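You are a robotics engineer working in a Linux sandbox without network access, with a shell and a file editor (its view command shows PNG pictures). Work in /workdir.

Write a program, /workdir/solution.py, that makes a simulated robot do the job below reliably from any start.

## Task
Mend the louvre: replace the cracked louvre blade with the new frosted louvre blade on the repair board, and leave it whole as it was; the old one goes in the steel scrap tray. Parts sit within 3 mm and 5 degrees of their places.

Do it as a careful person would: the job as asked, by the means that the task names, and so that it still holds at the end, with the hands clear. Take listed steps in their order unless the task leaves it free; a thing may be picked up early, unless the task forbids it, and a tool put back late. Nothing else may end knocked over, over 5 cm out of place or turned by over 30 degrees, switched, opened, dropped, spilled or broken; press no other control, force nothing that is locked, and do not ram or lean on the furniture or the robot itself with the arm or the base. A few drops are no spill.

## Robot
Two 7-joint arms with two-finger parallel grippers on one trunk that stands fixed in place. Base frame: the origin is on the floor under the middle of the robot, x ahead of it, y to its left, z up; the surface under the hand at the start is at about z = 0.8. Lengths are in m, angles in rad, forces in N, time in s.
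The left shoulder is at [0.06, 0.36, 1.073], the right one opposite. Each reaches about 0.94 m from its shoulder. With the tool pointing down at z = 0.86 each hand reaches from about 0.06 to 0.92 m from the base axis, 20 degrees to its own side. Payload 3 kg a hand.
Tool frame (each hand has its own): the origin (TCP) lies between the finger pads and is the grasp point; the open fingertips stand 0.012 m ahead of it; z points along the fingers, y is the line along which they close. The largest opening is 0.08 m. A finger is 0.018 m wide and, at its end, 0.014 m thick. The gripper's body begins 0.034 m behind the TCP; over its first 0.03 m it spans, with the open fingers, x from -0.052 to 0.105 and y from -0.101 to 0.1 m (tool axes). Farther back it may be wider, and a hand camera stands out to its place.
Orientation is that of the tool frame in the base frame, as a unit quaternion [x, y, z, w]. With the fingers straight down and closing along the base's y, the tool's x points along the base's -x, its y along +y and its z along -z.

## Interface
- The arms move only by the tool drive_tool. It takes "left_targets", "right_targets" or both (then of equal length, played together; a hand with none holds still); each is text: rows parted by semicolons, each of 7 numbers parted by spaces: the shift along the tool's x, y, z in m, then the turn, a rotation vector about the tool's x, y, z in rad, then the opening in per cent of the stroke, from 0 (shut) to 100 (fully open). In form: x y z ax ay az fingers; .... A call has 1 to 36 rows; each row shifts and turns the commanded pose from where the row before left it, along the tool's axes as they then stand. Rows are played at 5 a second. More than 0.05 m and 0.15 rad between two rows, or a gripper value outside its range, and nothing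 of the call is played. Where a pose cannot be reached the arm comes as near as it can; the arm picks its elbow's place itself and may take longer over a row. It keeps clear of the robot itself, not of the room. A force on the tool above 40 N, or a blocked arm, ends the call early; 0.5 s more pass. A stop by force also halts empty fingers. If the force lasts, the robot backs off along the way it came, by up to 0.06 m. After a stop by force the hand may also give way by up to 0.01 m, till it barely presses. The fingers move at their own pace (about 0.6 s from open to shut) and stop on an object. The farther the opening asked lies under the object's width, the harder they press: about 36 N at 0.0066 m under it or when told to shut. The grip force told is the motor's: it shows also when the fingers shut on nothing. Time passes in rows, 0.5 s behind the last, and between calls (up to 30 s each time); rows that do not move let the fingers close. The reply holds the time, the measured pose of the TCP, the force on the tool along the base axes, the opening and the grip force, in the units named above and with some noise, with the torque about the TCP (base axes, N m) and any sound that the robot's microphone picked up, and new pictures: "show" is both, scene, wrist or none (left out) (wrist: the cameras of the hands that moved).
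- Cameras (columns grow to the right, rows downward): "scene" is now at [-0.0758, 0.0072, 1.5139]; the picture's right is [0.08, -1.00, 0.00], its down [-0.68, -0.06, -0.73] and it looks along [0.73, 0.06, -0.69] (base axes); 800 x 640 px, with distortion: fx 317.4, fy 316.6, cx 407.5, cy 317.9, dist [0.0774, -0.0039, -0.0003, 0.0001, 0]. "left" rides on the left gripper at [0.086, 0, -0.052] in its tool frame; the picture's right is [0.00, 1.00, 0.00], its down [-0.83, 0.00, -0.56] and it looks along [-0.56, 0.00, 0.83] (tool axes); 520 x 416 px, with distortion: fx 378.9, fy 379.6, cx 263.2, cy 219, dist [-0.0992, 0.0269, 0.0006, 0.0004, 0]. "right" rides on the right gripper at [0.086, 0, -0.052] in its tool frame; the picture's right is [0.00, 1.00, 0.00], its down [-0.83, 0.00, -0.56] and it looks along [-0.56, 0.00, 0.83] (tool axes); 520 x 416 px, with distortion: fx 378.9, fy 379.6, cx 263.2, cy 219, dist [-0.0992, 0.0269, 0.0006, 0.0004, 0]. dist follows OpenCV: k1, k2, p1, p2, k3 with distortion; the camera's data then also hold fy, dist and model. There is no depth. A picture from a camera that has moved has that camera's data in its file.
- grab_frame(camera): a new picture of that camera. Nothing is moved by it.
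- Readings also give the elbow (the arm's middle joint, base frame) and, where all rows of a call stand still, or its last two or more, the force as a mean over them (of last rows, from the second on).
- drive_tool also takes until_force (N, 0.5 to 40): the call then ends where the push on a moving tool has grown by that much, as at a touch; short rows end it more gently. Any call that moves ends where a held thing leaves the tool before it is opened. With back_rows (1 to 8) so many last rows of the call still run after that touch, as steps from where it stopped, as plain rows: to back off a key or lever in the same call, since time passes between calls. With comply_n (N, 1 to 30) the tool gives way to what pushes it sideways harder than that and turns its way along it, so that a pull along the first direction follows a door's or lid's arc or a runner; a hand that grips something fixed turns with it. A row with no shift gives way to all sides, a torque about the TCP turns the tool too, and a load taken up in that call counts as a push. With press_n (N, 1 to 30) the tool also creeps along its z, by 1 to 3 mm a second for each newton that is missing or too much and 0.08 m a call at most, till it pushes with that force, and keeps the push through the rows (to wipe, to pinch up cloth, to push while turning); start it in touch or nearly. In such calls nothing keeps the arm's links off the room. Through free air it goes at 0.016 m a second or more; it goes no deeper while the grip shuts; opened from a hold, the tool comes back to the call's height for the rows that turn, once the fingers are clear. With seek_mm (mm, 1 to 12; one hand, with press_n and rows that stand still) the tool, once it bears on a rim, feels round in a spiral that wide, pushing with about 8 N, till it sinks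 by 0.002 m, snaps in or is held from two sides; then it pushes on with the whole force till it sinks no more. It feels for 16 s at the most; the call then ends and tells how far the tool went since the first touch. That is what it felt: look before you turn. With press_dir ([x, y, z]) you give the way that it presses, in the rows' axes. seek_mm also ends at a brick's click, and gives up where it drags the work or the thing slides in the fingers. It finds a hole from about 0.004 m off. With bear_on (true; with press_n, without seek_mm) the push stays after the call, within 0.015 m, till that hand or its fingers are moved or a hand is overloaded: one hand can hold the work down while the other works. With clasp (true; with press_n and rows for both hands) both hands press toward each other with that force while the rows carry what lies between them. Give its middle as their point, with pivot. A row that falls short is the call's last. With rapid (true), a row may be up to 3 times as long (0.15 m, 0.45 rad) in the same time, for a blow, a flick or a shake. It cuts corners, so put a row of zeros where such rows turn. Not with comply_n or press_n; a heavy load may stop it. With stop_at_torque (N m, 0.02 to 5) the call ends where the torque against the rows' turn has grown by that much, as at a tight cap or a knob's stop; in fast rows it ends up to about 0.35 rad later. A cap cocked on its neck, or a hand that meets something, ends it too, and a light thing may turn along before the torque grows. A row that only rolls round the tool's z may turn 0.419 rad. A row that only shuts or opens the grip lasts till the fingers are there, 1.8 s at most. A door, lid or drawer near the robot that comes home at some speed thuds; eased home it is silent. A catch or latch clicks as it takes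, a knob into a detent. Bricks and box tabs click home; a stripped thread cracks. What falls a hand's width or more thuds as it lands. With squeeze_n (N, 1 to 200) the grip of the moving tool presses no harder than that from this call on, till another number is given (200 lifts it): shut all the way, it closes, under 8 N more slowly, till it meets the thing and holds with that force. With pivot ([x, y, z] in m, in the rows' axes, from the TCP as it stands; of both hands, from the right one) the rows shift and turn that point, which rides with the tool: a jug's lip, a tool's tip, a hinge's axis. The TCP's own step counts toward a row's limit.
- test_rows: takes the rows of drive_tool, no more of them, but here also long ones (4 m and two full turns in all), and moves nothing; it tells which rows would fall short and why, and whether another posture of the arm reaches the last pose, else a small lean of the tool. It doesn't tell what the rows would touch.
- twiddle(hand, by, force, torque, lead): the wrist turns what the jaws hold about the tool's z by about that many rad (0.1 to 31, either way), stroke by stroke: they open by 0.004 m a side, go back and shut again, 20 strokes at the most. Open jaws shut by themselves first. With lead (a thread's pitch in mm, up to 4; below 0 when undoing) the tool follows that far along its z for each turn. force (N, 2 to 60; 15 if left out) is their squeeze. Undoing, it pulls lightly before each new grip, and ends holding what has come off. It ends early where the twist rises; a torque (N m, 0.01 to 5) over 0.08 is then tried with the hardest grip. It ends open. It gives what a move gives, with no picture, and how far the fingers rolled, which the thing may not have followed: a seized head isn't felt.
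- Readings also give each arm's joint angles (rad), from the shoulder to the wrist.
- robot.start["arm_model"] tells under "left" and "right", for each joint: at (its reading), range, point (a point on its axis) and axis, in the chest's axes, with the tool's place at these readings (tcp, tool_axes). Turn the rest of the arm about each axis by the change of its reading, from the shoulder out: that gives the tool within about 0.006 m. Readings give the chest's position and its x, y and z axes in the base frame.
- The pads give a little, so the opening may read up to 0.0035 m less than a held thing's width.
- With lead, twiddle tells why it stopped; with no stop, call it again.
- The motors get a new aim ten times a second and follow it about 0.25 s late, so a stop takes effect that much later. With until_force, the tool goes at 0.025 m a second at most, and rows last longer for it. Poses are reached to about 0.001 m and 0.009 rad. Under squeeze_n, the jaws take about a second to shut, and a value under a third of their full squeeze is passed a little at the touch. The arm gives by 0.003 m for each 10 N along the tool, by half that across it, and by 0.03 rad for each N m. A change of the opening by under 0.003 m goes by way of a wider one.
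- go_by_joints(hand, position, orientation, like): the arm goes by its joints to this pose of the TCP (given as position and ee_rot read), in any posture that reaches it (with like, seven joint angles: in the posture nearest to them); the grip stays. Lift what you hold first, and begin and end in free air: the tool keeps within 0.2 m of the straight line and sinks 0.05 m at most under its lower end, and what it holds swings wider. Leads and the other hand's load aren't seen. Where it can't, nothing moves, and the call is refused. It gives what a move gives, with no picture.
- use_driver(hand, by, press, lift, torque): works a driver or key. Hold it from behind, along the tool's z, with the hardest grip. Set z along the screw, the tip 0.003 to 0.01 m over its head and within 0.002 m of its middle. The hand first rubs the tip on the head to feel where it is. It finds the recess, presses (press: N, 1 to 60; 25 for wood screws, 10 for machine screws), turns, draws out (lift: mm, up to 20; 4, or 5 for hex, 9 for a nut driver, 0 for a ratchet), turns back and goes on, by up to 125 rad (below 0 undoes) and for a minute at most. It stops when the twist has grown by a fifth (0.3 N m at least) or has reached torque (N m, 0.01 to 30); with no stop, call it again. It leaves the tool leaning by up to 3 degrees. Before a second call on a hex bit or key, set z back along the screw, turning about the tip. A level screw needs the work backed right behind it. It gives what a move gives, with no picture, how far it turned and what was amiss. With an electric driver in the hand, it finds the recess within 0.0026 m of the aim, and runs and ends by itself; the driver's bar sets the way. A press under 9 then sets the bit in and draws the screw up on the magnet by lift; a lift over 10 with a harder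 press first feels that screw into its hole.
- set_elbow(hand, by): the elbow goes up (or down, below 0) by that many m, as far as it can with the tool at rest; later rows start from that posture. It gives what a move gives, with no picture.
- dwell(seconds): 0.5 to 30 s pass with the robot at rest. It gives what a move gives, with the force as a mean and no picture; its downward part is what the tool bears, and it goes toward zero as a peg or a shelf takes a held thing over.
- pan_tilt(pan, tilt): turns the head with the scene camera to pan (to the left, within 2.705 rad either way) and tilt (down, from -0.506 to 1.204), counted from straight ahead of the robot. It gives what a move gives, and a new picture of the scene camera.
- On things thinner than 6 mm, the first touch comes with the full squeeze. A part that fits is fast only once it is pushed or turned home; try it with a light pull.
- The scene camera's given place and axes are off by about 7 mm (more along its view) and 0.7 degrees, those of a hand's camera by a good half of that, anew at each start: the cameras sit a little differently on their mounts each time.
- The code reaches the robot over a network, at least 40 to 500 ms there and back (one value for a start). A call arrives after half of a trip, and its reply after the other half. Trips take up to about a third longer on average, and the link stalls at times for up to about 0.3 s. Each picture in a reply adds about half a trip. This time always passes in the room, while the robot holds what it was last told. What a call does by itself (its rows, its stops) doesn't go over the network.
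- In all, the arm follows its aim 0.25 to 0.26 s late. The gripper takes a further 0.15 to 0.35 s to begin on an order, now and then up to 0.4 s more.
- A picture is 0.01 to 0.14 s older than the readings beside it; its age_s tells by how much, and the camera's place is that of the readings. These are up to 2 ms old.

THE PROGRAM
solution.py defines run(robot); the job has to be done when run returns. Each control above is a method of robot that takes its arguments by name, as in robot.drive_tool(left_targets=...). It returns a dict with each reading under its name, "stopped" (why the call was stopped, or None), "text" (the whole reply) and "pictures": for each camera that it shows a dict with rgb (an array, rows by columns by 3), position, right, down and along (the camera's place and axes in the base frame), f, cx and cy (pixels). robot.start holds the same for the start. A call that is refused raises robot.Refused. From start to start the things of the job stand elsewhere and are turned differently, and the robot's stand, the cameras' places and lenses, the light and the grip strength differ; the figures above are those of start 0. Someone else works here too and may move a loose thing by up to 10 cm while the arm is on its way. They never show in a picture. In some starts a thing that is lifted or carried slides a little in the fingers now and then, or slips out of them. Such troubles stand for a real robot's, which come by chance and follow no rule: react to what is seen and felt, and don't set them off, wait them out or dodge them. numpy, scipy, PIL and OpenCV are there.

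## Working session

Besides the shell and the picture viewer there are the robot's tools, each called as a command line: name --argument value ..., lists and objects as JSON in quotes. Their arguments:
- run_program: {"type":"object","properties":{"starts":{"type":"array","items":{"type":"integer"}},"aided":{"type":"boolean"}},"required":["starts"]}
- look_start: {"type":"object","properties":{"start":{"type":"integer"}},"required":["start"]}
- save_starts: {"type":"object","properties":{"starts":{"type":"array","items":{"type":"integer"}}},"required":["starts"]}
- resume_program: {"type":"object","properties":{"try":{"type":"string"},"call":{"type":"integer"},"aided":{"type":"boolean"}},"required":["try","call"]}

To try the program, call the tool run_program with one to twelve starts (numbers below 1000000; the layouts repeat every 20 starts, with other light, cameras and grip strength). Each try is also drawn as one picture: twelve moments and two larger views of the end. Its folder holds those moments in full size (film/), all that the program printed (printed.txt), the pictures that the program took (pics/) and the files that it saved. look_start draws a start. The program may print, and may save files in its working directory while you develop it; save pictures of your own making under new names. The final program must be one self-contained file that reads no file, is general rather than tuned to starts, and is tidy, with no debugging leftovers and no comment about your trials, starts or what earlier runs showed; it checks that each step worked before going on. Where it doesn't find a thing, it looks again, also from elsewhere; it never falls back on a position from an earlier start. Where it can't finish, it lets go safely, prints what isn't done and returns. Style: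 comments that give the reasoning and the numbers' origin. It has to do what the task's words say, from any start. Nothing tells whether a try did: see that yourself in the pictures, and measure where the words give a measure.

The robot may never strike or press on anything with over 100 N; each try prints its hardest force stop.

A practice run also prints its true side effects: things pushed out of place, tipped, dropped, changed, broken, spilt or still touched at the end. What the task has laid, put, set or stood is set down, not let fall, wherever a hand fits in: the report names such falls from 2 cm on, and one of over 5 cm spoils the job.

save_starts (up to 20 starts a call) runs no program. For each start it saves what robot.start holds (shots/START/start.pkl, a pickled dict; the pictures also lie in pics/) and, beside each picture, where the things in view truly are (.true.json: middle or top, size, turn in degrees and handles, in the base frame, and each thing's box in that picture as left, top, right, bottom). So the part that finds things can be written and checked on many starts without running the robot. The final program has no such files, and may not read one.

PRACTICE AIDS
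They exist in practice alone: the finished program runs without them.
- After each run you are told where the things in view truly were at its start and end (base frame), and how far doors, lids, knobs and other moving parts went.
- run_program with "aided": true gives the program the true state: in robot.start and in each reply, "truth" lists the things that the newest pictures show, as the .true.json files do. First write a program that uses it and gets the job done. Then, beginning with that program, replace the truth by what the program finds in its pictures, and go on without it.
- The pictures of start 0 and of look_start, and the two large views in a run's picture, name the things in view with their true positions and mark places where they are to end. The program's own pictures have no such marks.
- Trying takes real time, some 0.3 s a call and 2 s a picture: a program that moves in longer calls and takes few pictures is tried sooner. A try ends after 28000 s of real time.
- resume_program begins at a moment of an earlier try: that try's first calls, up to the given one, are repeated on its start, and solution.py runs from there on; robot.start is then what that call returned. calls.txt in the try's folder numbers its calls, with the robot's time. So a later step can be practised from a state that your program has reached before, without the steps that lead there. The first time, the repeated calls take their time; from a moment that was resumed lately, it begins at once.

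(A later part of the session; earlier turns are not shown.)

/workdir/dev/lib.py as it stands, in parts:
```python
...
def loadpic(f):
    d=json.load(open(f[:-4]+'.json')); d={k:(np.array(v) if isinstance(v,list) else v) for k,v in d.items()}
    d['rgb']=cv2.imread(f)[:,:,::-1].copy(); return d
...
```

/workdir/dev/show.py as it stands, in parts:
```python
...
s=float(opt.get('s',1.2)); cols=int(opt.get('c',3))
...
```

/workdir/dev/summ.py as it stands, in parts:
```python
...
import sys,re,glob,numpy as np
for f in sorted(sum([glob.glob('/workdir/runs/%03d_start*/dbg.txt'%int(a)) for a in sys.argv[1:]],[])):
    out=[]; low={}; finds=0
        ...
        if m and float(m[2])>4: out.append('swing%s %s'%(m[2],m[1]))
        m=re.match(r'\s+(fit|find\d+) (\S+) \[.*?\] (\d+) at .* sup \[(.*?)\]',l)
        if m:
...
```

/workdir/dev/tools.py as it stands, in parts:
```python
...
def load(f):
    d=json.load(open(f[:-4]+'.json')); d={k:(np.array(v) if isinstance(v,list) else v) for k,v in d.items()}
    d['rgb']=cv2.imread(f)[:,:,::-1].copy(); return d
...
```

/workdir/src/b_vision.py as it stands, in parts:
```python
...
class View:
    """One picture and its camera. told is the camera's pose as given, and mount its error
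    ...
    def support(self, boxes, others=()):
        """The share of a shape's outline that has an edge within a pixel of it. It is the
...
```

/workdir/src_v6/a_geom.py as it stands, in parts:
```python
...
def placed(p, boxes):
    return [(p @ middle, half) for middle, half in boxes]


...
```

View /workdir/runs/027_start209/film.png

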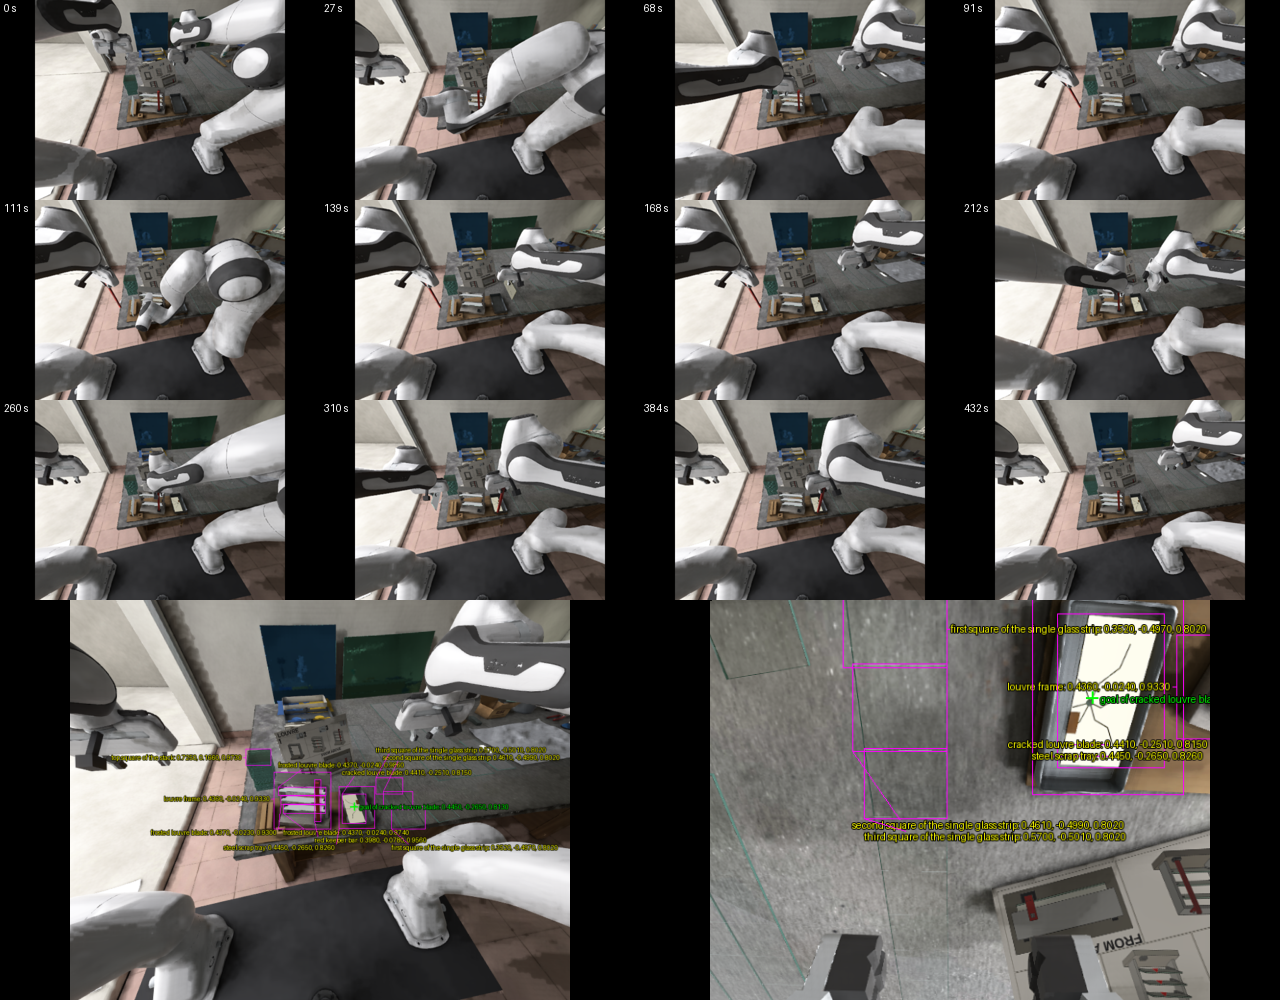

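```bash
cd /workdir && grep -n -A28 '^#27 ' runs/027_start213/dbg.txt | cut -c1-260; cat dev/show.py
```

```text
29:#27 t80.0 lift_keeper:953 l rows 17 at [ 325.2 -167.1 1046.4] err [ 0.5 -0.   0.  -0.5 -4.   0.1] F [-0.6, -0.9, 0.1] gap 0.0399 q [ 0.5  0.2  0.6  1.9 -0.1  1.1  0.9] 
30-#28 t82.0 lift_keeper:958 l rows 4 at [ 325.3 -167.1 1046.2] err [ 0.4 -0.   0.2 -0.5 -4.   0.1] F [-0.4, 0.3, 0.2] gap 0.0158 q [ 0.5  0.2  0.6  1.9 -0.1  1.1  0.9] 
31-#29 t83.9 lift_keeper:963 l rows 6 at [ 325.3 -167.1 1070.8] err [ 0.4 -0.  -0.4 -0.5 -4.   0.1] F [0.1, 0.1, -1.6] gap 0.0156 q [ 0.5  0.2  0.6  1.9 -0.1  1.1  0.9] 
32-#30 t86.0 lift_keeper:964 l rows 22 at [ 274.4 -154.3 1118.8] err [-147.6 -231.7   60.6   -1.9    0.7 -436.5] F [-0.4, 0.6, 0.2] gap 0.0 q [ 0.5 -0.   0.7  1.9  0.   1.2  0.9] stopped in row 7 (left hand): the held thing left the tool; the commanded pose is
33-   FAILED lift_keeper:964 ('a part slipped out of the left hand',)
34-#31 t88.2 lift_keeper:967 l rows 4 at [ 274.4 -154.8 1119.5] err [-0.1 -0.5 -0.7 -0.3 -2.  -0. ] F [-0.8, 0.2, 0.9] gap 0.0401 q [ 0.5 -0.   0.7  1.9  0.   1.2  0.9] 
35-#32 t89.9 lift_keeper:968 l rows 5 at [ 274.1 -154.5 1170.4] err [ 0.2 -0.3 -1.6  1.7 -2.2 -0. ] F [-0.4, -0.2, 0.1] gap 0.0401 q [ 0.5 -0.   0.7  1.8  0.   1.3  0.9] 
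36-#33 t91.3 lift_keeper:948 l rows 3 at [ 287.7 -158.1 1127.4] err [-0.9 -0.6 -1.  -2.2 -1.7  0.1] F [0.5, 0.2, 0.2] gap 0.0401 q [ 0.5  0.   0.7  1.9 -0.   1.2  0.9] 
37-#34 t92.6 lift_keeper:949/approach:848 l rows 3 at [ 327.1 -167.6 1107.5] err [-1.4 -0.1 -1.1 -2.2 -1.7  0.1] F [0.3, 0.4, 0.3] gap 0.0401 q [ 0.5  0.1  0.6  1.8 -0.1  1.2  0.9] 
38-   pic 6 ['left'] call 36
39-   fit lift_keeper:949/approach:849 ['l6'] 21 at [ 380.79 -117.1   809.45] -14.4 moved [-0.4  0.1  0.1  0.2 -0.1 -0.7] sup [0.76] 0.3s
40-#37 t95.8 lift_keeper:950 l rows 2 at [ 325.9 -167.2 1095.9] err [-0.6 -0.1 -1.5 -2.2 -1.7 -0.6] F [0.1, 0.4, -0.9] gap 0.0401 q [ 0.5  0.1  0.6  1.9 -0.1  1.2  0.9] 
41-#38 t96.9 lift_keeper:951 l rows 2 at [ 325.9 -167.5 1094.3] err [-0.7 -0.4  0.1 -2.2 -1.7 -0.6] F [-0.4, -0.1, -0.2] gap 0.0401 q [ 0.5  0.1  0.6  1.9 -0.1  1.2  0.9] 
42-#39 t101.1 lift_keeper:953 l rows 17 at [ 325.3 -168.4 1046.8] err [-0.3 -1.4 -0.4 -2.2 -1.7 -0.6] F [0.4, -0.4, 0.1] gap 0.0401 q [ 0.5  0.2  0.6  1.9 -0.1  1.1  0.9] 
43-#40 t103.2 lift_keeper:958 l rows 4 at [ 325.3 -168.3 1046.6] err [-0.3 -1.3 -0.2  3.7 -2.5 -0.6] F [0.7, 0.4, -0.5] gap 0.016 q [ 0.5  0.2  0.6  1.9 -0.1  1.   0.9] 
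44-#41 t105.2 lift_keeper:963 l rows 6 at [ 324.9 -168.  1070. ] err [ 0.2 -1.1  0.4  3.7 -2.5 -0.6] F [-0.1, -0.3, -0.4] gap 0.016 q [ 0.5  0.2  0.6  1.9 -0.1  1.1  0.9] 
45-#42 t110.3 lift_keeper:964 l rows 22 at [ 307.2  118.5 1178.2] err [-0.2 -0.   1.2  3.1 -3.2  1.7] F [0.4, 0.4, -1.0] gap 0.016 q [ 0.5 -0.7  0.2  2.4  0.1  1.4 -0. ] 
46-   pic 7 ['left'] call 44
47-   fit pull_old_blade:1011/see_louvre:840 ['l7'] 21 at [ 380.82 -116.41  809.36] -14.49 moved [-0.1  0.7 -0.  -0.2  0.2 -1.5] sup [0.73] 0.3s
48-#45 t118.2 pull_old_blade:1012 r rows 26 at [301.  -94.9 988.5] err [-0.9 -0.2 -1.   1.2 -4.4  2.1] F [-0.5, 0.1, 0.6] gap 0.0252 q [ 0.8 -0.5  0.4  2.9 -1.1  0.9  0.7] 
49-#46 t119.4 pull_old_blade:1014/approach:848 r rows 2 at [313.2 -98.8 980.2] err [-0.1 -0.7 -0.8  1.2 -4.4  2.1] F [-0.9, 0.3, -0.2] gap 0.0252 q [ 0.7 -0.4  0.4  2.9 -1.2  0.8  0.7] 
50-   pic 8 ['right'] call 48
51-   fit pull_old_blade:1014/approach:849 ['r8'] 21 at [ 381.59 -116.84  809.36] -14.57 moved [ 0.9 -0.2 -0.   0.1 -0.9 -1.4] sup [0.77] 0.2s
52-#50 t123.1 pull_old_blade:1016 r rows 4 at [ 334.1 -104.   966.3] err [-0.5 -1.4 -0.4  3.1 -1.3  6.2] F [-0.8, -1.2, 0.6] gap 0.0252 q [ 0.6 -0.2  0.6  2.8 -1.5  1.2  1.1] 
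53-#51 t124.2 pull_old_blade:1017 r rows 2 at [ 334.2 -104.5  964.8] err [-0.  -0.   0.2  2.2  1.8 -1.6] F [-0.9, -0.4, 0.4] gap 0.0252 q [ 0.6 -0.2  0.6  2.8 -1.5  1.2  1.1] 
54-#52 t127.4 pull_old_blade:1018 r rows 12 at [ 361.7 -111.6  945.1] err [-0.1 -0.3 -0.2  2.2  1.8 -1.6] F [-0.1, 0.2, -0.2] gap 0.0252 q [ 0.6 -0.1  0.6  2.8 -1.6  1.2  1.1] 
55-#53 t130.2 pull_old_blade:1020 r rows 4 at [ 361.7 -111.6  944.5] err [-0.1  0.3 -0.  -6.9  0.9 -1.9] F [-2.6, 1.0, -0.4] gap 0.0111 q [ 0.6 -0.1  0.6  2.8 -1.6  1.2  1.1] 
56-#54 t134.1 pull_old_blade:1025 r rows 16 at [ 338.5 -105.1  962.3] err [-0.5 -0.5  0.1 -1.9  2.9 -4.9] F [-0.6, 0.5, -1.4] gap 0.0049 q [ 0.6 -0.4  0.4  2.9 -1.3  0.8  0.8] 
57-#55 t135.2 pull_old_blade:1026 r rows 2 at [ 338.6 -105.3  962. ] err [-0.4 -0.4  0.4 -2.1  4.2 -2.4] F [-0.3, 0.3, -1.1] gap 0.0049 q [ 0.6 -0.4  0.4  2.9 -1.3  0.8  0.8] 
# show.py run [call numbers...] : overlays of the last fit on each picture
from lib import *
import os
run='/workdir/runs/%03d_start%s'%(int(sys.argv[1].split('/')[0]),sys.argv[1].split('/')[1])
log,fits=pickle.load(open(run+'/log.pkl','rb'))
want=[a for a in sys.argv[2:] if not a.startswith('-')]
opt={a[1]:a[2:] for a in sys.argv[2:] if a.startswith('-')}
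s=float(opt.get('s',1.2)); cols=int(opt.get('c',3))
ims=[]
for k,f in enumerate(sorted(glob.glob(run+'/pics/*.png'))):
    cam=os.path.basename(f)[:-4].split('_')[1]; n=max(0,k-2)
    if (want and str(n) not in want) or (not want and n==0): continue
    use=[(v,F) for F in fits for v in F[0] if v[0]==n and v[1]==cam]
    if use and 'r' not in opt:
        v,F=use[-1]; V=View(cam,loadpic(f),v[4],v[2],list(v[3])+list(F[2])); im=overlay(V,[placed(t[3],t[0]) for t in F[1]],s)
    else: im=overlay(View(cam,loadpic(f),np.eye(4)),[],s)
    im=cv2.resize(im,(int(520*s),int(416*s)),interpolation=cv2.INTER_AREA)
    cv2.putText(im,f'{n} {cam}',(4,16),0,0.6,(0,255,255),2); ims.append(im)
cols=min(cols,len(ims))
while len(ims)%cols: ims.append(ims[0]*0)
cv2.imwrite('/workdir/v/m.png',np.vstack([np.hstack(ims[i:i+cols]) for i in range(0,len(ims),cols)]))
```

```bash
cd /workdir && grep -E 'sup ' runs/027_start209/dbg.txt | sed -E 's/ at \[.*moved/ moved/' | cut -c1-170; echo; grep -E 'refit_keeper' runs/027_start204/dbg.txt | tail -32 | cut -c1-200
```

```text
   find12 survey:905/first_look:939 ['r1'] 22 moved [ 6.6  3.4  5.1  2.6 -7.  -5.2] sup [0.82] 15.4s
   find12 survey:905/first_look:939 ['r2'] 22 moved [-2.6  4.3  4.4  7.3 -0.1 10.5] sup [0.78] 16.2s
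   find12 survey:905/first_look:939 ['l3'] 22 moved [-1.1 -4.5  3.2 -4.6 -1.8 -1.3] sup [0.84] 6.3s
   find12 survey:905/first_look:939 ['l4'] 22 moved [-2.1  2.6  1.1 -3.9  1.9 -1.1] sup [0.79] 7.0s
   fit survey:914 ['r1', 'r2', 'l3', 'l4'] 22 moved [ 0.  -0.   0.1  0.4 -0.3  0.7] sup [0.8, 0.78, 0.83, 0.79] 1.1s
   fit lift_keeper:949/approach:849 ['l5'] 22 moved [ 0.2  0.2  0.1  0.5 -0.7  0.3] sup [0.83] 0.3s
   fit pull_old_blade:1011/see_louvre:840 ['l6'] 21 moved [-0.1  0.3 -0.1 -0.  -0.3  0.1] sup [0.8] 0.4s
   fit pull_old_blade:1014/approach:849 ['r7'] 21 moved [ 0.3 -0.2 -0.1  0.3 -0.5 -3.8] sup [0.77] 0.1s
   find25 scrap_old_blade:1081 ['r10'] 1 moved [ 5.8  0.7  0.   0.   0.  -3.5] sup [0.82] 0.9s
   fit refit_keeper:1003/seat_keeper:978 ['l11'] 20 moved [-0.3  0.2 -0.1 -0.  -0.2  3.6] sup [0.79] 0.5s
   fit refit_keeper:1003/seat_keeper:982 ['r12'] 20 moved [ 0.  -1.1 -0.1  0.3 -0.2  0.8] sup [0.56] 0.6s
   find20 refit_keeper:1003/seat_keeper:982 ['r12'] 20 moved [ 0.  -1.1 -0.1  0.5 -0.4  1. ] sup [0.56] 7.8s
   find20 refit_keeper:1003/seat_keeper:982 ['r12'] 2 moved [-0.2 -0.3  0.1  0.5 -2.  -0.6] sup [0.88] 2.1s
   fit refit_keeper:1003/seat_keeper:982 ['l13', 'r12'] 20 moved [ 0.1  0.5 -0.   1.  -0.6 -0.6] sup [0.83, 0.55] 0.7s
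   fit refit_keeper:1003/seat_keeper:982 ['l13', 'r12'] 2 moved [-0.  -0.   0.2  0.1 -2.  -0.1] sup [0.93, 0.88] 0.8s
   fit refit_keeper:1003/seat_keeper:985 ['r14'] 20 moved [ 0.1 -0.   0.  -0.   0.3  0.3] sup [0.57] 0.3s
   find20 refit_keeper:1003/seat_keeper:985 ['r14'] 20 moved [ 0.  -0.   0.  -0.   0.4  0.1] sup [0.57] 2.5s
   find20 refit_keeper:1003/seat_keeper:985 ['r14'] 2 moved [ 0.6 -0.1  0.1  0.5 -2.1  3. ] sup [0.81] 1.5s
   fit refit_keeper:1003/seat_keeper:985 ['l15', 'r14'] 20 moved [-0.   0.1  0.1  1.  -0.1 -0.1] sup [0.84, 0.57] 0.6s
   fit refit_keeper:1003/seat_keeper:985 ['l15', 'r14'] 2 moved [-0.1  0.   0.2 -0.1 -2.  -0.8] sup [0.94, 0.81] 0.6s
   fit refit_keeper:1003/seat_keeper:987 ['r16'] 20 moved [ 0.  -0.2 -0.   0.1  0.2  0.5] sup [0.52] 0.3s
   find20 refit_keeper:1003/seat_keeper:987 ['r16'] 20 moved [-0.  -0.1 -0.   0.1  0.3  0.5] sup [0.52] 1.8s
   fit refit_keeper:1003/seat_keeper:987 ['l17', 'r16'] 20 moved [-0.1 -0.1  0.   0.2  0.2 -0. ] sup [0.83, 0.52] 1.0s
   fit refit_keeper:1003/seat_keeper:987 ['l17', 'r16'] 2 moved [-0.4  0.8 -0.2  0.9 -0.2 24.6] sup [0.88, 0.93] 1.1s
   fit refit_keeper:1003/seat_keeper:992 ['r18'] 20 moved [-0.  -0.  -0.1  0.4  0.1  0.5] sup [0.49] 0.6s
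   find20 refit_keeper:1003/seat_keeper:992 ['r18'] 20 moved [-0.1  0.  -0.1  0.7  0.2  0.5] sup [0.49] 2.1s
   find120 refit_keeper:1003/seat_keeper:992 ['r18'] 20 moved [-0.1  0.1 -0.1  0.9  0.2  0.6] sup [0.48] 23.4s
   fit refit_keeper:1003/seat_keeper:992 ['r19'] 20 moved [-0.  -0.  -0.   0.1  0.1  0.7] sup [0.51] 0.3s
   find20 refit_keeper:1003/seat_keeper:992 ['r19'] 20 moved [-0.  -0.  -0.   0.2  0.1  0.8] sup [0.52] 2.2s
   fit refit_keeper:1003/seat_keeper:992 ['l20', 'r19'] 20 moved [-0.  -0.3 -0.1  0.1 -0.2 -0.6] sup [0.77, 0.54] 0.6s
   fit refit_keeper:1003/seat_keeper:992 ['l20', 'r19'] 2 moved [-0.3  0.4  0.  -2.4  2.2 12.6] sup [0.4, 0.89] 0.7s
   fit lift_keeper:949/approach:849 ['r21'] 21 moved [-0.3  0.2  0.2 -0.1  0.2 -3.1] sup [0.72] 0.4s
   fit take_new_blade:1159/see_new_blade:1092 ['l22'] 4 moved [ 2.5  1.1 -0.  -0.  -0.  13.8] sup [0.35] 0.2s
   find20 take_new_blade:1159/see_new_blade:1092 ['l22'] 4 moved [ 2.4  5.5 -0.1 -0.2 -0.2 14.8] sup [0.92] 1.0s
   find0 take_new_blade:1159/see_new_blade:1099 ['l22'] 1 moved [-0.   0.1  0.2  0.8 -1.7 -0.1] sup [0.95] 0.5s
   fit take_new_blade:1159/see_new_blade:1101 ['l22'] 3 moved [ 0.  -0.1 -0.   0.1 -0.1  0.3] sup [0.88] 0.1s
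   fit take_new_blade:1159/see_new_blade:1101 ['l22'] 1 moved [-0.   0.1  0.2  0.8 -1.6 -0.1] sup [0.95] 0.1s
   fit take_new_blade:1165/still_there:1109 ['l23'] 4 moved [-0.1  0.1 -0.5  3.6 -2.1  2. ] sup [0.77] 0.2s
   fit insert_blade:1208/start_blade:1183 ['r24'] 20 moved [-0.1 -1.2 -0.1  0.3 -0.3  0.1] sup [0.78] 0.2s
   fit insert_blade:1208/start_blade:1189 ['r25'] 20 moved [ 0.   0.1 -0.   0.2 -0.3  0. ] sup [0.78] 0.3s
   find20 insert_blade:1208/start_blade:1189 ['r25'] 1 moved [-1.  -0.2  0.1  1.4 -2.  -1.5] sup [0.87] 1.2s
   fit insert_blade:1208/start_blade:1189 ['l26', 'r25'] 20 moved [ 0.1  0.7 -0.2  0.9 -0.6  2.2] sup [0.86, 0.78] 0.6s
   fit insert_blade:1208/start_blade:1189 ['l26', 'r25'] 1 moved [-0.1 -0.2  0.   1.1 -1.2  2.7] sup [0.88, 0.85] 0.6s
   fit insert_blade:1208/start_blade:1192 ['r27'] 20 moved [-0.  -0.5  0.   0.1 -0.1 -0.7] sup [0.78] 0.3s
   find20 insert_blade:1208/start_blade:1192 ['r27'] 1 moved [ 0.2  0.6  0.1  1.4 -1.7 -2.3] sup [0.9] 1.8s
   fit insert_blade:1208/start_blade:1192 ['l28', 'r27'] 20 moved [-0.1  0.5 -0.2  0.8 -0.6  1. ] sup [0.85, 0.78] 1.3s
   fit insert_blade:1208/start_blade:1192 ['l28', 'r27'] 1 moved [ 0.1 -0.5  0.1  1.5 -1.2  4.4] sup [0.89, 0.91] 1.4s
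   fit insert_blade:1208/start_blade:1192 ['r29'] 20 moved [ 0.1 -0.4  0.   0.1 -0.1 -1.1] sup [0.78] 0.3s
   find20 insert_blade:1208/start_blade:1192 ['r29'] 1 moved [ 0.1  0.   0.   1.5 -1.1 -3.6] sup [0.93] 1.1s
   fit insert_blade:1208/start_blade:1192 ['l30', 'r29'] 20 moved [ 0.3  0.5 -0.2  0.6 -0.9  1.2] sup [0.83, 0.8] 0.5s
   fit insert_blade:1208/start_blade:1192 ['l30', 'r29'] 1 moved [ 0.  -0.2  0.1  1.8 -0.8  2.1] sup [0.84, 0.93] 0.6s
   fit insert_blade:1223/sits:870 ['r31'] 20 moved [-0.3 -0.6  0.1  0.2  0.1 -0.7] sup [0.73] 0.3s
   fit insert_blade:1223/sits:873 ['l32', 'r31'] 20 moved [ 0.1  0.4 -0.1  0.6 -0.8  3.4] sup [0.82, 0.79] 0.4s
   fit insert_blade:1223/sits:873 ['l32', 'r31'] 1 moved [-0.6  0.2  0.2 -0.7  2.9 -4.2] sup [0.12, 0.93] 0.4s
   fit refit_keeper:1003/seat_keeper:978 ['r33'] 21 moved [-0.  -0.2 -0.   0.3 -0.3 -1.9] sup [0.8] 0.2s
   fit refit_keeper:1003/seat_keeper:982 ['l34'] 21 moved [ 0.4  1.   0.1 -0.2 -0.2  1.2] sup [0.78] 0.2s
   find20 refit_keeper:1003/seat_keeper:982 ['l34'] 2 moved [ 0.5 -0.9  0.   0.3 -1.7 -0.2] sup [0.98] 1.4s
   fit refit_keeper:1003/seat_keeper:982 ['r35', 'l34'] 21 moved [-0.1 -0.2 -0.1 -0.3  0.1 -0.9] sup [0.78, 0.78] 0.6s
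   fit refit_keeper:1003/seat_keeper:982 ['r35', 'l34'] 2 moved [ 0.1 -0.1  0.3 -0.3 -1.5  1.8] sup [0.89, 0.98] 0.7s
   fit refit_keeper:1003/seat_keeper:985 ['l36'] 21 moved [ 0.2  0.1  0.1 -0.1 -0.2  0.9] sup [0.8] 0.2s
   find20 refit_keeper:1003/seat_keeper:985 ['l36'] 2 moved [-0.3  0.2 -0.  -0.5 -0.1 -1.5] sup [0.93] 1.2s
   fit refit_keeper:1003/seat_keeper:985 ['r37', 'l36'] 21 moved [-0.2 -0.   0.  -0.3  0.1 -0.8] sup [0.72, 0.78] 0.4s
   fit refit_keeper:1003/seat_keeper:985 ['r37', 'l36'] 2 moved [ 0.  -0.1  0.3 -1.6 -0.   0.6] sup [0.89, 0.93] 0.5s
   fit refit_keeper:1003/seat_keeper:987 ['l38'] 21 moved [ 0.1  0.1  0.1 -0.1 -0.3  0.8] sup [0.8] 0.2s
   fit refit_keeper:1003/seat_keeper:987 ['r39', 'l38'] 21 moved [-0.1  0.1  0.1  0.1 -0.1 -0.5] sup [0.75, 0.79] 0.5s
   fit refit_keeper:1003/seat_keeper:987 ['r39', 'l38'] 2 moved [-0.1 -0.5 -0.   0.2  1.1 -2. ] sup [0.79, 0.89] 0.6s
   fit refit_keeper:1003/seat_keeper:992 ['l40'] 21 moved [ 0.   0.   0.1 -0.1 -0.2  0. ] sup [0.73] 0.3s
   fit refit_keeper:1003/seat_keeper:992 ['r41', 'l40'] 21 moved [-0.2 -0.   0.1  0.1  0.  -0.9] sup [0.74, 0.76] 0.7s
   fit refit_keeper:1003/seat_keeper:992 ['r41', 'l40'] 2 moved [-0.2 -0.8  0.2 -1.9 -1.3 -0.2] sup [0.45, 0.76] 0.7s

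#163 t352.3 refit_keeper:1003/seat_keeper:984 r rows 9 at [ 319.   -81.6 1061.3] err [ 1.4  0.   1.3  3.3  0.4 -2.4] F [1.0, -0.3, -1.5] gap 0.016 q [ 0.4 -0.6  0.4  2.6  0.2  1.1  0.9] 
   fit refit_keeper:1003/seat_keeper:985 ['l33'] 21 at [381.17 -36.12 809.27] -17.92 moved [ 0.1  0.2  0.  -0.1 -0.1  1.8] sup [0.85] 0.4s
   find20 refit_keeper:1003/seat_keeper:985 ['l33'] 2 at [ 318.7   -81.41 1060.98] -17.88 moved [-0.3  0.5 -0.1 -0.9 -1.2 -0.9] sup [0.91] 1.0s
   fit refit_keeper:1003/seat_keeper:985 ['r34', 'l33'] 21 at [381.08 -36.18 809.41] -17.99 moved [-0.1 -0.1  0.  -0.2 -0.5 -1.3] sup [0.81, 0.84] 0.6s
   fit refit_keeper:1003/seat_keeper:985 ['r34', 'l33'] 2 at [ 318.84  -81.03 1061.2 ] -17.89 moved [ 0.  -0.2  0.3 -1.1 -0.9  0.9] sup [0.83, 0.9] 0.6s
#168 t359.1 refit_keeper:1003/seat_keeper:986 r rows 2 at [ 320.3  -81.7 1060. ] err [ 1.5  0.3  1.1  3.5  0.3 -1.7] F [-0.4, 0.1, -0.1] gap 0.016 q [ 0.4 -0.5  0.4  2.6  0.2  1.1  0.9] 
#169 t360.3 refit_keeper:1003/seat_keeper:986 r rows 2 at [ 322.1  -82.1 1060.6] err [-0.4  0.5  0.5  3.5  0.3 -1.7] F [0.4, 0.4, -0.6] gap 0.016 q [ 0.4 -0.5  0.4  2.6  0.2  1.1  0.9] 
#170 t363.2 refit_keeper:1003/seat_keeper:986 r rows 10 at [ 322.1  -82.6 1044.8] err [-0.5 -0.  -3.1  3.5  0.3 -1.7] F [0.2, -0.2, -0.6] gap 0.016 q [ 0.4 -0.5  0.4  2.6  0.2  1.   0.9] stopped in ro
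   fit refit_keeper:1003/seat_keeper:987 ['l35'] 21 at [381.15 -35.97 809.36] -17.92 moved [ 0.   0.2 -0.1 -0.1 -0.2  1.2] sup [0.85] 0.2s
   fit refit_keeper:1003/seat_keeper:987 ['r36', 'l35'] 21 at [381.05 -36.15 809.35] -18.0 moved [-0.  -0.2 -0.  -0.3 -0.6 -1.4] sup [0.79, 0.85] 0.5s
   fit refit_keeper:1003/seat_keeper:987 ['r36', 'l35'] 2 at [323.25 -83.29 835.42] -17.49 moved [ 0.8 -0.7  0.  -2.8  0.1  7.5] sup [0.84, 0.27] 0.6s
#175 t369.6 refit_keeper:1003/seat_keeper:989 r rows 6 at [ 322.5  -82.6 1065.7] err [-0.4  0.1 -0.9  0.   0.   0. ] F [0.3, -0.7, -0.2] gap 0.016 q [ 0.4 -0.6  0.4  2.6  0.2  1.1  0.9] 
#176 t370.8 refit_keeper:1003/seat_keeper:984 r rows 2 at [ 320.7  -82.8 1063.4] err [-0.1 -0.8 -0.3 -4.5 -0.9 -0.4] F [-0.7, -0.2, -0.7] gap 0.016 q [ 0.4 -0.6  0.4  2.6  0.2  1.1  0.9] 
   fit refit_keeper:1003/seat_keeper:985 ['l37'] 21 at [381.11 -35.9  809.34] -17.89 moved [-0.1  0.1 -0.1 -0.1 -0.3  0.4] sup [0.85] 0.5s
   find20 refit_keeper:1003/seat_keeper:985 ['l37'] 2 at [ 320.4   -82.6  1063.18] -17.85 moved [-0.4  0.2 -0.  -0.3 -1.7 -1.8] sup [0.85] 1.2s
   fit refit_keeper:1003/seat_keeper:985 ['r38', 'l37'] 21 at [381.25 -36.49 809.34] -17.97 moved [ 0.3 -0.5 -0.1 -0.6 -1.5 -1.4] sup [0.83, 0.85] 0.5s
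   fit refit_keeper:1003/seat_keeper:985 ['r38', 'l37'] 2 at [ 320.44  -82.2  1063.43] -17.84 moved [-0.1 -0.2  0.4 -0.9 -1.8 -0.5] sup [0.91, 0.84] 0.6s
#181 t377.6 refit_keeper:1003/seat_keeper:986 r rows 2 at [ 322.7  -82.8 1061.3] err [-0.4 -0.4 -0.3 -5.4 -1.6 -2.3] F [-0.2, -0.5, -1.1] gap 0.016 q [ 0.4 -0.5  0.4  2.6  0.2  1.1  0.9] 
#182 t378.8 refit_keeper:1003/seat_keeper:986 r rows 2 at [ 321.6  -82.4 1061.2] err [ 0.7 -0.3 -0.2  3.1  1.1  6. ] F [-0.5, -0.7, -0.1] gap 0.016 q [ 0.4 -0.5  0.4  2.6  0.2  1.1  0.9] 
#183 t381.7 refit_keeper:1003/seat_keeper:986 r rows 10 at [ 320.7  -82.4 1044.8] err [ 1.6 -0.6 -3.2  2.8 -0.9  6. ] F [0.4, -0.2, 0.2] gap 0.016 q [ 0.4 -0.5  0.4  2.6  0.2  1.   0.9] stopped in row
   fit refit_keeper:1003/seat_keeper:987 ['l39'] 21 at [381.23 -36.12 809.32] -17.93 moved [-0.1  0.4 -0.   0.   0.2  0.8] sup [0.85] 0.2s
   fit refit_keeper:1003/seat_keeper:987 ['r40', 'l39'] 21 at [381.03 -36.12 809.29] -17.96 moved [-0.2 -0.1 -0.1 -0.3 -0.4 -0.5] sup [0.83, 0.85] 0.5s
   fit refit_keeper:1003/seat_keeper:987 ['r40', 'l39'] 2 at [321.66 -82.75 835.08] -17.24 moved [-1.  -0.6 -0.3 -1.3 -0.6 12. ] sup [0.85, 0.79] 0.6s
#188 t388.1 refit_keeper:1003/seat_keeper:990 r rows 4 at [ 320.8  -82.4 1044.8] err [-0.1  0.  -0.   0.   0.   0. ] F [0.3, -0.3, 0.5] gap 0.0396 q [ 0.4 -0.5  0.4  2.6  0.2  1.   0.9] 
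#189 t390.0 refit_keeper:1003/seat_keeper:991 r rows 5 at [ 320.   -82.6 1104.6] err [ 0.6 -0.4  0.2  0.   0.   0. ] F [-0.1, -0.4, -0.2] gap 0.0396 q [ 0.4 -0.6  0.4  2.5  0.2  1.2  0.9] 
   fit refit_keeper:1003/seat_keeper:992 ['l41'] 21 at [381.12 -35.91 809.35] -17.9 moved [-0.2  0.2 -0.1 -0.1 -0.3  0.5] sup [0.82] 0.3s
   fit refit_keeper:1003/seat_keeper:992 ['r42', 'l41'] 21 at [380.94 -36.26 809.24] -18.0 moved [-0.1 -0.4 -0.2 -0.3 -0.2 -1.8] sup [0.81, 0.85] 0.4s
   fit refit_keeper:1003/seat_keeper:992 ['r42', 'l41'] 2 at [321.61 -83.06 835.37] -18.21 moved [-0.8 -1.1 -0.  -0.3 -0.2 -5.5] sup [0.49, 0.77] 0.5s
#194 t395.5 refit_keeper:1003/seat_keeper:993 l rows 2 at [ 362.3  100.  1170.7] err [ 0.2  0.5 -0.8  1.8 -0.3 -3.4] F [0.2, 0.6, 0.0] gap 0.0796 q [ 0.9 -0.6 -0.3  2.4  0.1  1.2 -1.1] 
#195 t398.1 refit_keeper:1003/seat_keeper:993 l JOINTS [ 0.9 -0.6 -0.3  2.4  0.1  1.2 -1.1] -> [ 0.2 -0.7 -0.2  2.4 -0.1  1.5  0.1] in 2.6s 
#196 t399.6 refit_keeper:1003/seat_keeper:994 r rows 3 at [ 320.6  -81.9 1169.3] err [0.3 0.4 0.7 0.  0.  0. ] F [0.0, -0.4, 0.0] gap 0.0396 q [ 0.4 -0.6  0.4  2.4  0.2  1.4  0.9] 
#197 t401.8 refit_keeper:1003/seat_keeper:994 r JOINTS [ 0.4 -0.6  0.4  2.4  0.2  1.4  0.9] -> [ 0.2 -0.7 -0.3  2.4 -0.2  1.5 -0. ] in 2.2s 
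```

```bash
cd /workdir/dev && python3 show.py 27/209 12 18 -c2 -s1.6 && cp ../v/m.png ../v/m1.png && python3 show.py 27/204 35 39 -c2 -s1.6 && python3 -c "
import cv2,numpy as np
cv2.imwrite('/workdir/v/m2.png',np.vstack([cv2.imread('/workdir/v/m1.png'),cv2.imread('/workdir/v/m.png')]))"
```

```text
(no output)
```

View /workdir/v/m2.png

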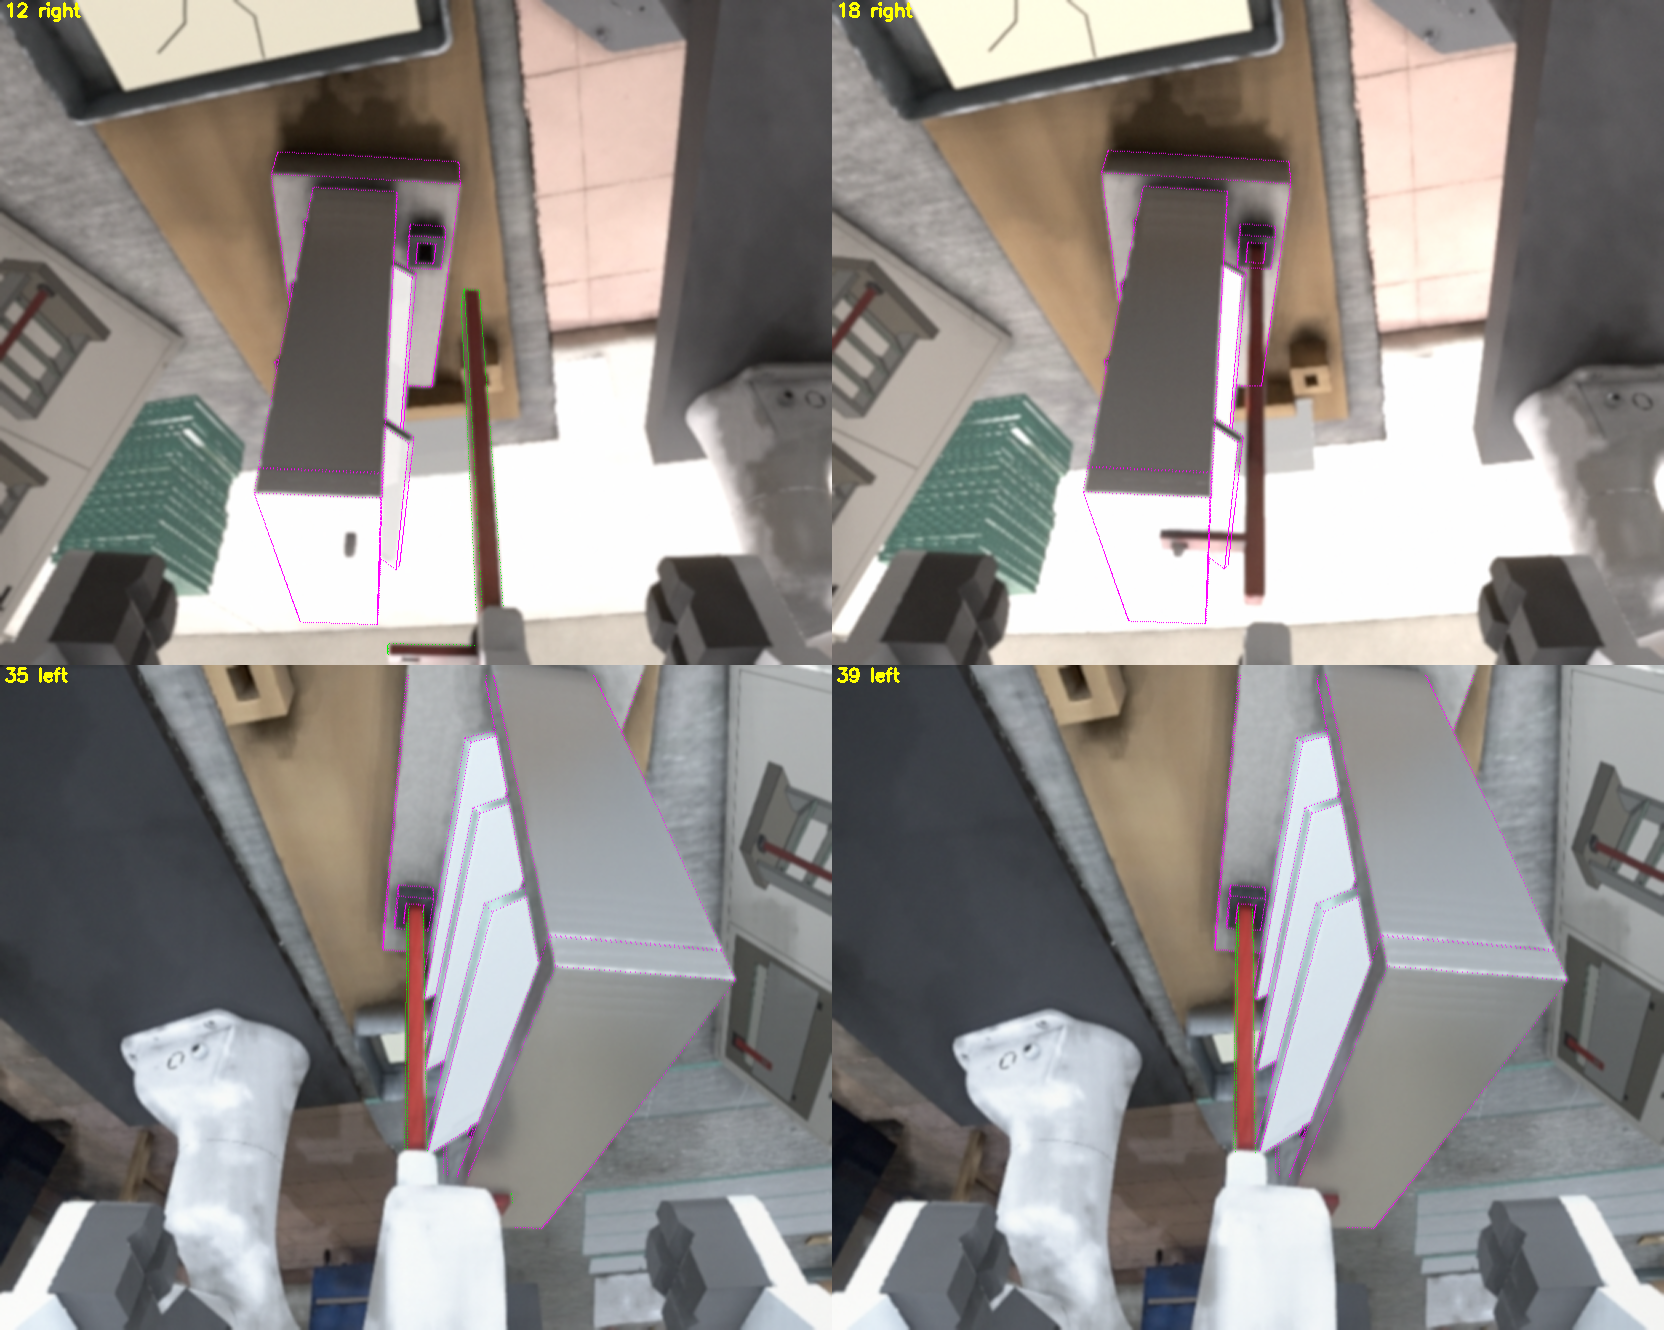

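```bash
cd /workdir/dev && cat lib.py | head -60; cat > sup.py <<'EOF'
# supports of all recorded fits with the present support(), by kind
from lib import *
import os, collections, re
S=collections.defaultdict(list)
for run in sum([sorted(glob.glob('/workdir/runs/%03d_start*'%int(a))) for a in sys.argv[1:]],[]):
    try: log,fits=pickle.load(open(run+'/log.pkl','rb'))
    except Exception: continue
    lines=[l for l in open(run+'/dbg.txt') if re.match(r'\s+(fit|find\d+) ',l)]
    fs=sorted(glob.glob(run+'/pics/*.png')); k=0; cache={}
    for F in fits:
        if not F[0] or len(F[0][0])<5: k+=len(F[1]); continue
        for v in F[0]:
            if v[0] not in cache: cache[v[0]]=loadpic(fs[v[0]+2])
        V=[View(v[1],cache[v[0]],v[4],v[2],v[3]) for v in F[0]]
        for i,t in enumerate(F[1]):
            l=lines[k].split(); k+=1
            rest=[b for j,u in enumerate(F[1]) if j!=i for b in placed(u[3],u[0])]+list(F[2])
            if len(V)>2: continue
            name=re.sub(r':\d+','',l[1]).split('/')[-1]; n=len(t[0]); what='louvre' if n>10 else {1:'blade',2:'keeper'}.get(n,'rack')
            if what=='louvre' and len(V)==2: continue
            if len(V)==2: name+='_sits' if abs(t[2][0]-2e-3)<1e-6 else '_meas'
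            for j,v in enumerate(V): S[(what,name,l[0][:4],v.camera[0],j)].append((v.support(placed(t[3],t[0]),rest),run[14:]+':%d'%F[0][j][0]))
for k,v in sorted(S.items()):
    v.sort(); a=np.array([x[0] for x in v]); print(*k,len(v),'med %.2f'%np.median(a),' '.join('%.2f(%s)'%(x[0],x[1].replace('_start','/')) for x in v[:3]))
EOF
OMP_NUM_THREADS=1 timeout 570 python3 sup.py 17 20 21 24 27
```

```text
import sys,json,glob,pickle,time
import numpy as np, cv2
np.set_printoptions(suppress=True,precision=2,linewidth=200)
exec(''.join(open(f).read() for f in sorted(glob.glob('/workdir/src/[a-y]_*.py'))))
def loadpic(f):
    d=json.load(open(f[:-4]+'.json')); d={k:(np.array(v) if isinstance(v,list) else v) for k,v in d.items()}
    d['rgb']=cv2.imread(f)[:,:,::-1].copy(); return d
def truth(i):
    t=json.load(open(f'/workdir/shots/{i%20}/pics/000_scene.true.json'))['things']
    g=lambda n:[x for x in t if x['name']==n]
    fr=g('louvre frame')[0]; nb=[b for b in g('frosted louvre blade') if b['tilt']>80][0]; tr=g('steel scrap tray')[0]
    P=lambda c,y: pose((c[0],c[1],BOARD_Z),(0,0,y*DEG))
    return P(fr['centre'],fr['yaw']+90),P(nb['centre'],nb['yaw']),P(tr['top'],tr['yaw']+90)
def xyy(p): return np.array([p[0,3]*1e3,p[1,3]*1e3,heading(p)/DEG])
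def overlay(v,shapes,s=2):
    im=cv2.resize((255*(np.clip(v.rgb[:,:,::-1],0,255)/255.)**0.8).astype(np.uint8),None,fx=s,fy=s,interpolation=cv2.INTER_CUBIC)
    cols=[(255,0,255),(0,255,0),(255,255,0),(0,255,255)]
    for k,sh in enumerate(shapes):
        for x,y in v.outline(sh,[b for o in shapes if o is not sh for b in o],0.0015)[1]: im[int((y+.5)*s),int((x+.5)*s)]=cols[k%4]
    return im
def runpics(run):
    d='/workdir/runs/%03d_start%s'%(int(run.split('/')[0]),run.split('/')[1])
    fs=sorted(glob.glob(d+'/pics/*.png'))[2:]
    return d,fs,pickle.load(open(d+'/log.pkl','rb'))
def told(p): return pose(p['position'],Rotation.from_matrix(np.column_stack([p['right'],p['down'],p['along']])).as_matrix())
def tool(r,s): return pose(r[s+'_position'],Rotation.from_quat(r[s+'_ee_rot']).as_matrix())
def states(log):
    """picture number -> merged readings"""
    r={}; out={}; n=0
    for k,r1 in enumerate(log):
        r={**r,**r1}
        if k==0: out[0]=r; continue
        for s in r1['pictures']: n+=1; out[n]=r
    return out
def runview(fs,log,n,mount=None,way=None):
    cam=fs[n].split('_')[-1][:-4]; p=loadpic(fs[n]); r=states(log)[n]
    v=View(cam,p,told(p) if cam=='scene' else tool(r,cam)@CAMERA_ON_TOOL,np.zeros(6) if mount is None else mount)
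    v.in_the_way=list(way) if way is not None else placed(tool(r,cam),hand_shape(r[cam+'_finger_gap'])[:4]) if cam!='scene' else []
    return v
def six(p): return np.r_[p[:3,3]*1e3,rotvec(p)*1e3].round(1)
blade measure find r 0 23 med 0.92 0.85(017/47:21) 0.85(017/56:23) 0.85(020/47:21)
blade measure_meas fit l 0 23 med 0.81 0.13(017/59:22) 0.15(017/59:24) 0.18(017/55:24)
blade measure_meas fit r 1 23 med 0.91 0.83(017/56:23) 0.85(017/47:21) 0.85(020/47:21)
blade scrap_old_blade find r 0 27 med 0.82 0.82(027/205:10) 0.82(017/56:9) 0.82(020/40:9)
blade see_new_blade find l 0 27 med 0.93 0.76(017/47:19) 0.77(020/54:19) 0.80(027/202:21)
blade see_new_blade fit l 0 27 med 0.93 0.77(017/47:19) 0.77(020/54:19) 0.80(027/202:21)
blade sits_sits fit l 0 27 med 0.66 0.08(027/211:31) 0.10(020/50:26) 0.10(024/137:29)
blade sits_sits fit r 1 27 med 0.93 0.86(027/202:28) 0.87(027/205:28) 0.87(027/218:28)
blade start_blade find r 0 35 med 0.90 0.82(027/213:25) 0.82(024/127:24) 0.83(027/205:24)
blade start_blade_meas fit l 0 35 med 0.88 0.12(024/135:25) 0.39(024/135:27) 0.61(027/203:25)
blade start_blade_meas fit r 1 35 med 0.91 0.82(027/213:25) 0.83(027/216:24) 0.83(024/134:24)
keeper measure find l 0 26 med 0.89 0.74(017/47:29) 0.76(020/50:27) 0.80(020/50:29)
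keeper measure find r 0 24 med 0.91 0.87(017/55:10) 0.87(020/47:12) 0.88(020/40:14)
keeper measure_meas fit l 0 24 med 0.94 0.60(017/61:11) 0.68(017/61:13) 0.74(017/55:11)
keeper measure_meas fit l 1 26 med 0.89 0.74(017/47:29) 0.78(020/50:27) 0.80(020/50:29)
keeper measure_meas fit r 0 26 med 0.90 0.27(017/55:28) 0.35(020/40:34) 0.36(020/40:36)
keeper measure_meas fit r 1 24 med 0.91 0.86(017/59:12) 0.86(017/55:10) 0.88(017/56:12)
keeper seat_keeper find l 0 33 med 0.91 0.82(024/127:33) 0.84(024/135:33) 0.84(027/202:33)
keeper seat_keeper find r 0 32 med 0.88 0.76(027/202:14) 0.81(027/209:14) 0.82(027/211:12)
keeper seat_keeper_meas fit l 0 32 med 0.93 0.29(024/135:13) 0.55(024/135:15) 0.55(027/205:15)
keeper seat_keeper_meas fit l 1 33 med 0.91 0.82(024/127:33) 0.84(027/202:33) 0.84(027/204:37)
keeper seat_keeper_meas fit r 0 33 med 0.92 0.33(024/134:34) 0.36(024/135:32) 0.68(027/218:32)
keeper seat_keeper_meas fit r 1 32 med 0.88 0.77(027/202:14) 0.77(027/211:12) 0.81(027/209:14)
keeper seat_keeper_sits fit l 0 32 med 0.74 0.40(027/209:20) 0.52(027/204:19) 0.53(024/40:19)
keeper seat_keeper_sits fit l 1 33 med 0.80 0.27(027/204:35) 0.69(027/218:35) 0.69(027/211:37)
keeper seat_keeper_sits fit r 0 33 med 0.82 0.45(027/209:41) 0.49(024/40:38) 0.49(027/204:42)
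keeper seat_keeper_sits fit r 1 32 med 0.93 0.85(024/134:16) 0.86(027/211:18) 0.86(027/202:18)
keeper sits_sits fit l 0 22 med 0.78 0.32(017/61:17) 0.53(020/40:19) 0.59(017/52:17)
keeper sits_sits fit l 1 21 med 0.82 0.08(017/55:31) 0.71(017/61:35) 0.73(020/40:41)
keeper sits_sits fit r 0 21 med 0.80 0.34(017/56:36) 0.49(020/54:34) 0.54(017/57:36)
keeper sits_sits fit r 1 22 med 0.96 0.90(017/47:16) 0.91(020/40:16) 0.92(020/40:18)
louvre approach fit l 0 29 med 0.83 0.74(027/203:5) 0.76(027/213:6) 0.77(027/202:5)
louvre approach fit r 0 55 med 0.82 0.72(027/209:21) 0.74(017/52:18) 0.75(027/205:7)
louvre first_look find l 0 56 med 0.80 0.69(027/202:4) 0.74(024/135:4) 0.75(027/203:3)
louvre first_look find r 0 56 med 0.85 0.70(017/55:2) 0.71(017/59:2) 0.74(017/57:2)
louvre measure fit l 0 26 med 0.84 0.73(020/50:29) 0.75(020/50:27) 0.78(017/52:29)
louvre measure fit r 0 47 med 0.78 0.65(020/47:10) 0.66(017/47:10) 0.66(020/47:12)
louvre seat_keeper find r 0 11 med 0.57 0.48(027/209:18) 0.49(027/209:18) 0.52(027/209:19)
louvre seat_keeper fit l 0 82 med 0.82 0.68(027/203:11) 0.72(027/213:12) 0.72(027/202:11)
louvre seat_keeper fit r 0 81 med 0.76 0.49(027/209:18) 0.51(027/209:19) 0.52(027/209:16)
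louvre see_louvre fit l 0 16 med 0.78 0.70(027/203:6) 0.73(024/40:6) 0.73(027/213:7)
louvre sits find r 0 3 med 0.60 0.59(020/47:16) 0.60(017/59:16) 0.61(017/47:16)
louvre sits fit l 0 21 med 0.82 0.72(020/50:33) 0.75(017/52:35) 0.75(020/50:31)
louvre sits fit r 0 49 med 0.72 0.59(020/47:16) 0.60(017/59:16) 0.61(017/47:16)
louvre start_blade fit r 0 51 med 0.80 0.74(027/213:27) 0.75(024/40:26) 0.76(027/205:26)
rack see_new_blade find l 0 27 med 0.83 0.71(017/61:19) 0.74(027/202:21) 0.76(017/47:19)
rack see_new_blade fit l 0 54 med 0.72 0.10(017/56:21) 0.17(020/40:21) 0.18(027/213:22)
rack still_there fit l 0 27 med 0.79 0.65(017/47:20) 0.65(027/211:22) 0.66(027/203:22)
```

```bash
cd /workdir/dev && python3 show.py 20/47 16 -c1 -s1.1 && cp ../v/m.png ../v/a.png && python3 show.py 17/59 16 -c1 -s1.1 && cp ../v/m.png ../v/b.png && python3 show.py 27/204 18 -c1 -s1.1 && cp ../v/m.png ../v/c.png && python3 show.py 17/55 31 -c1 -s1.1 && python3 -c "
import cv2,numpy as np,glob
r=lambda n:cv2.imread('/workdir/v/%s.png'%n)
cv2.imwrite('/workdir/v/m2.png',np.vstack([np.hstack([r('a'),r('b')]),np.hstack([r('c'),r('m')])]))
f=sorted(glob.glob('/workdir/runs/027_start209/pics/*.png'))[20]; im=cv2.imread(f); print(f, im[340:350,400:410].reshape(-1,3).min(0), im[350:360,190:200].reshape(-1,3).min(0),im[340:350,400:410].reshape(-1,3).mean(0))"
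```

```text
/workdir/runs/027_start209/pics/114_right.png [253 253 253] [253 253 253] [254.8  254.71 254.71]
```

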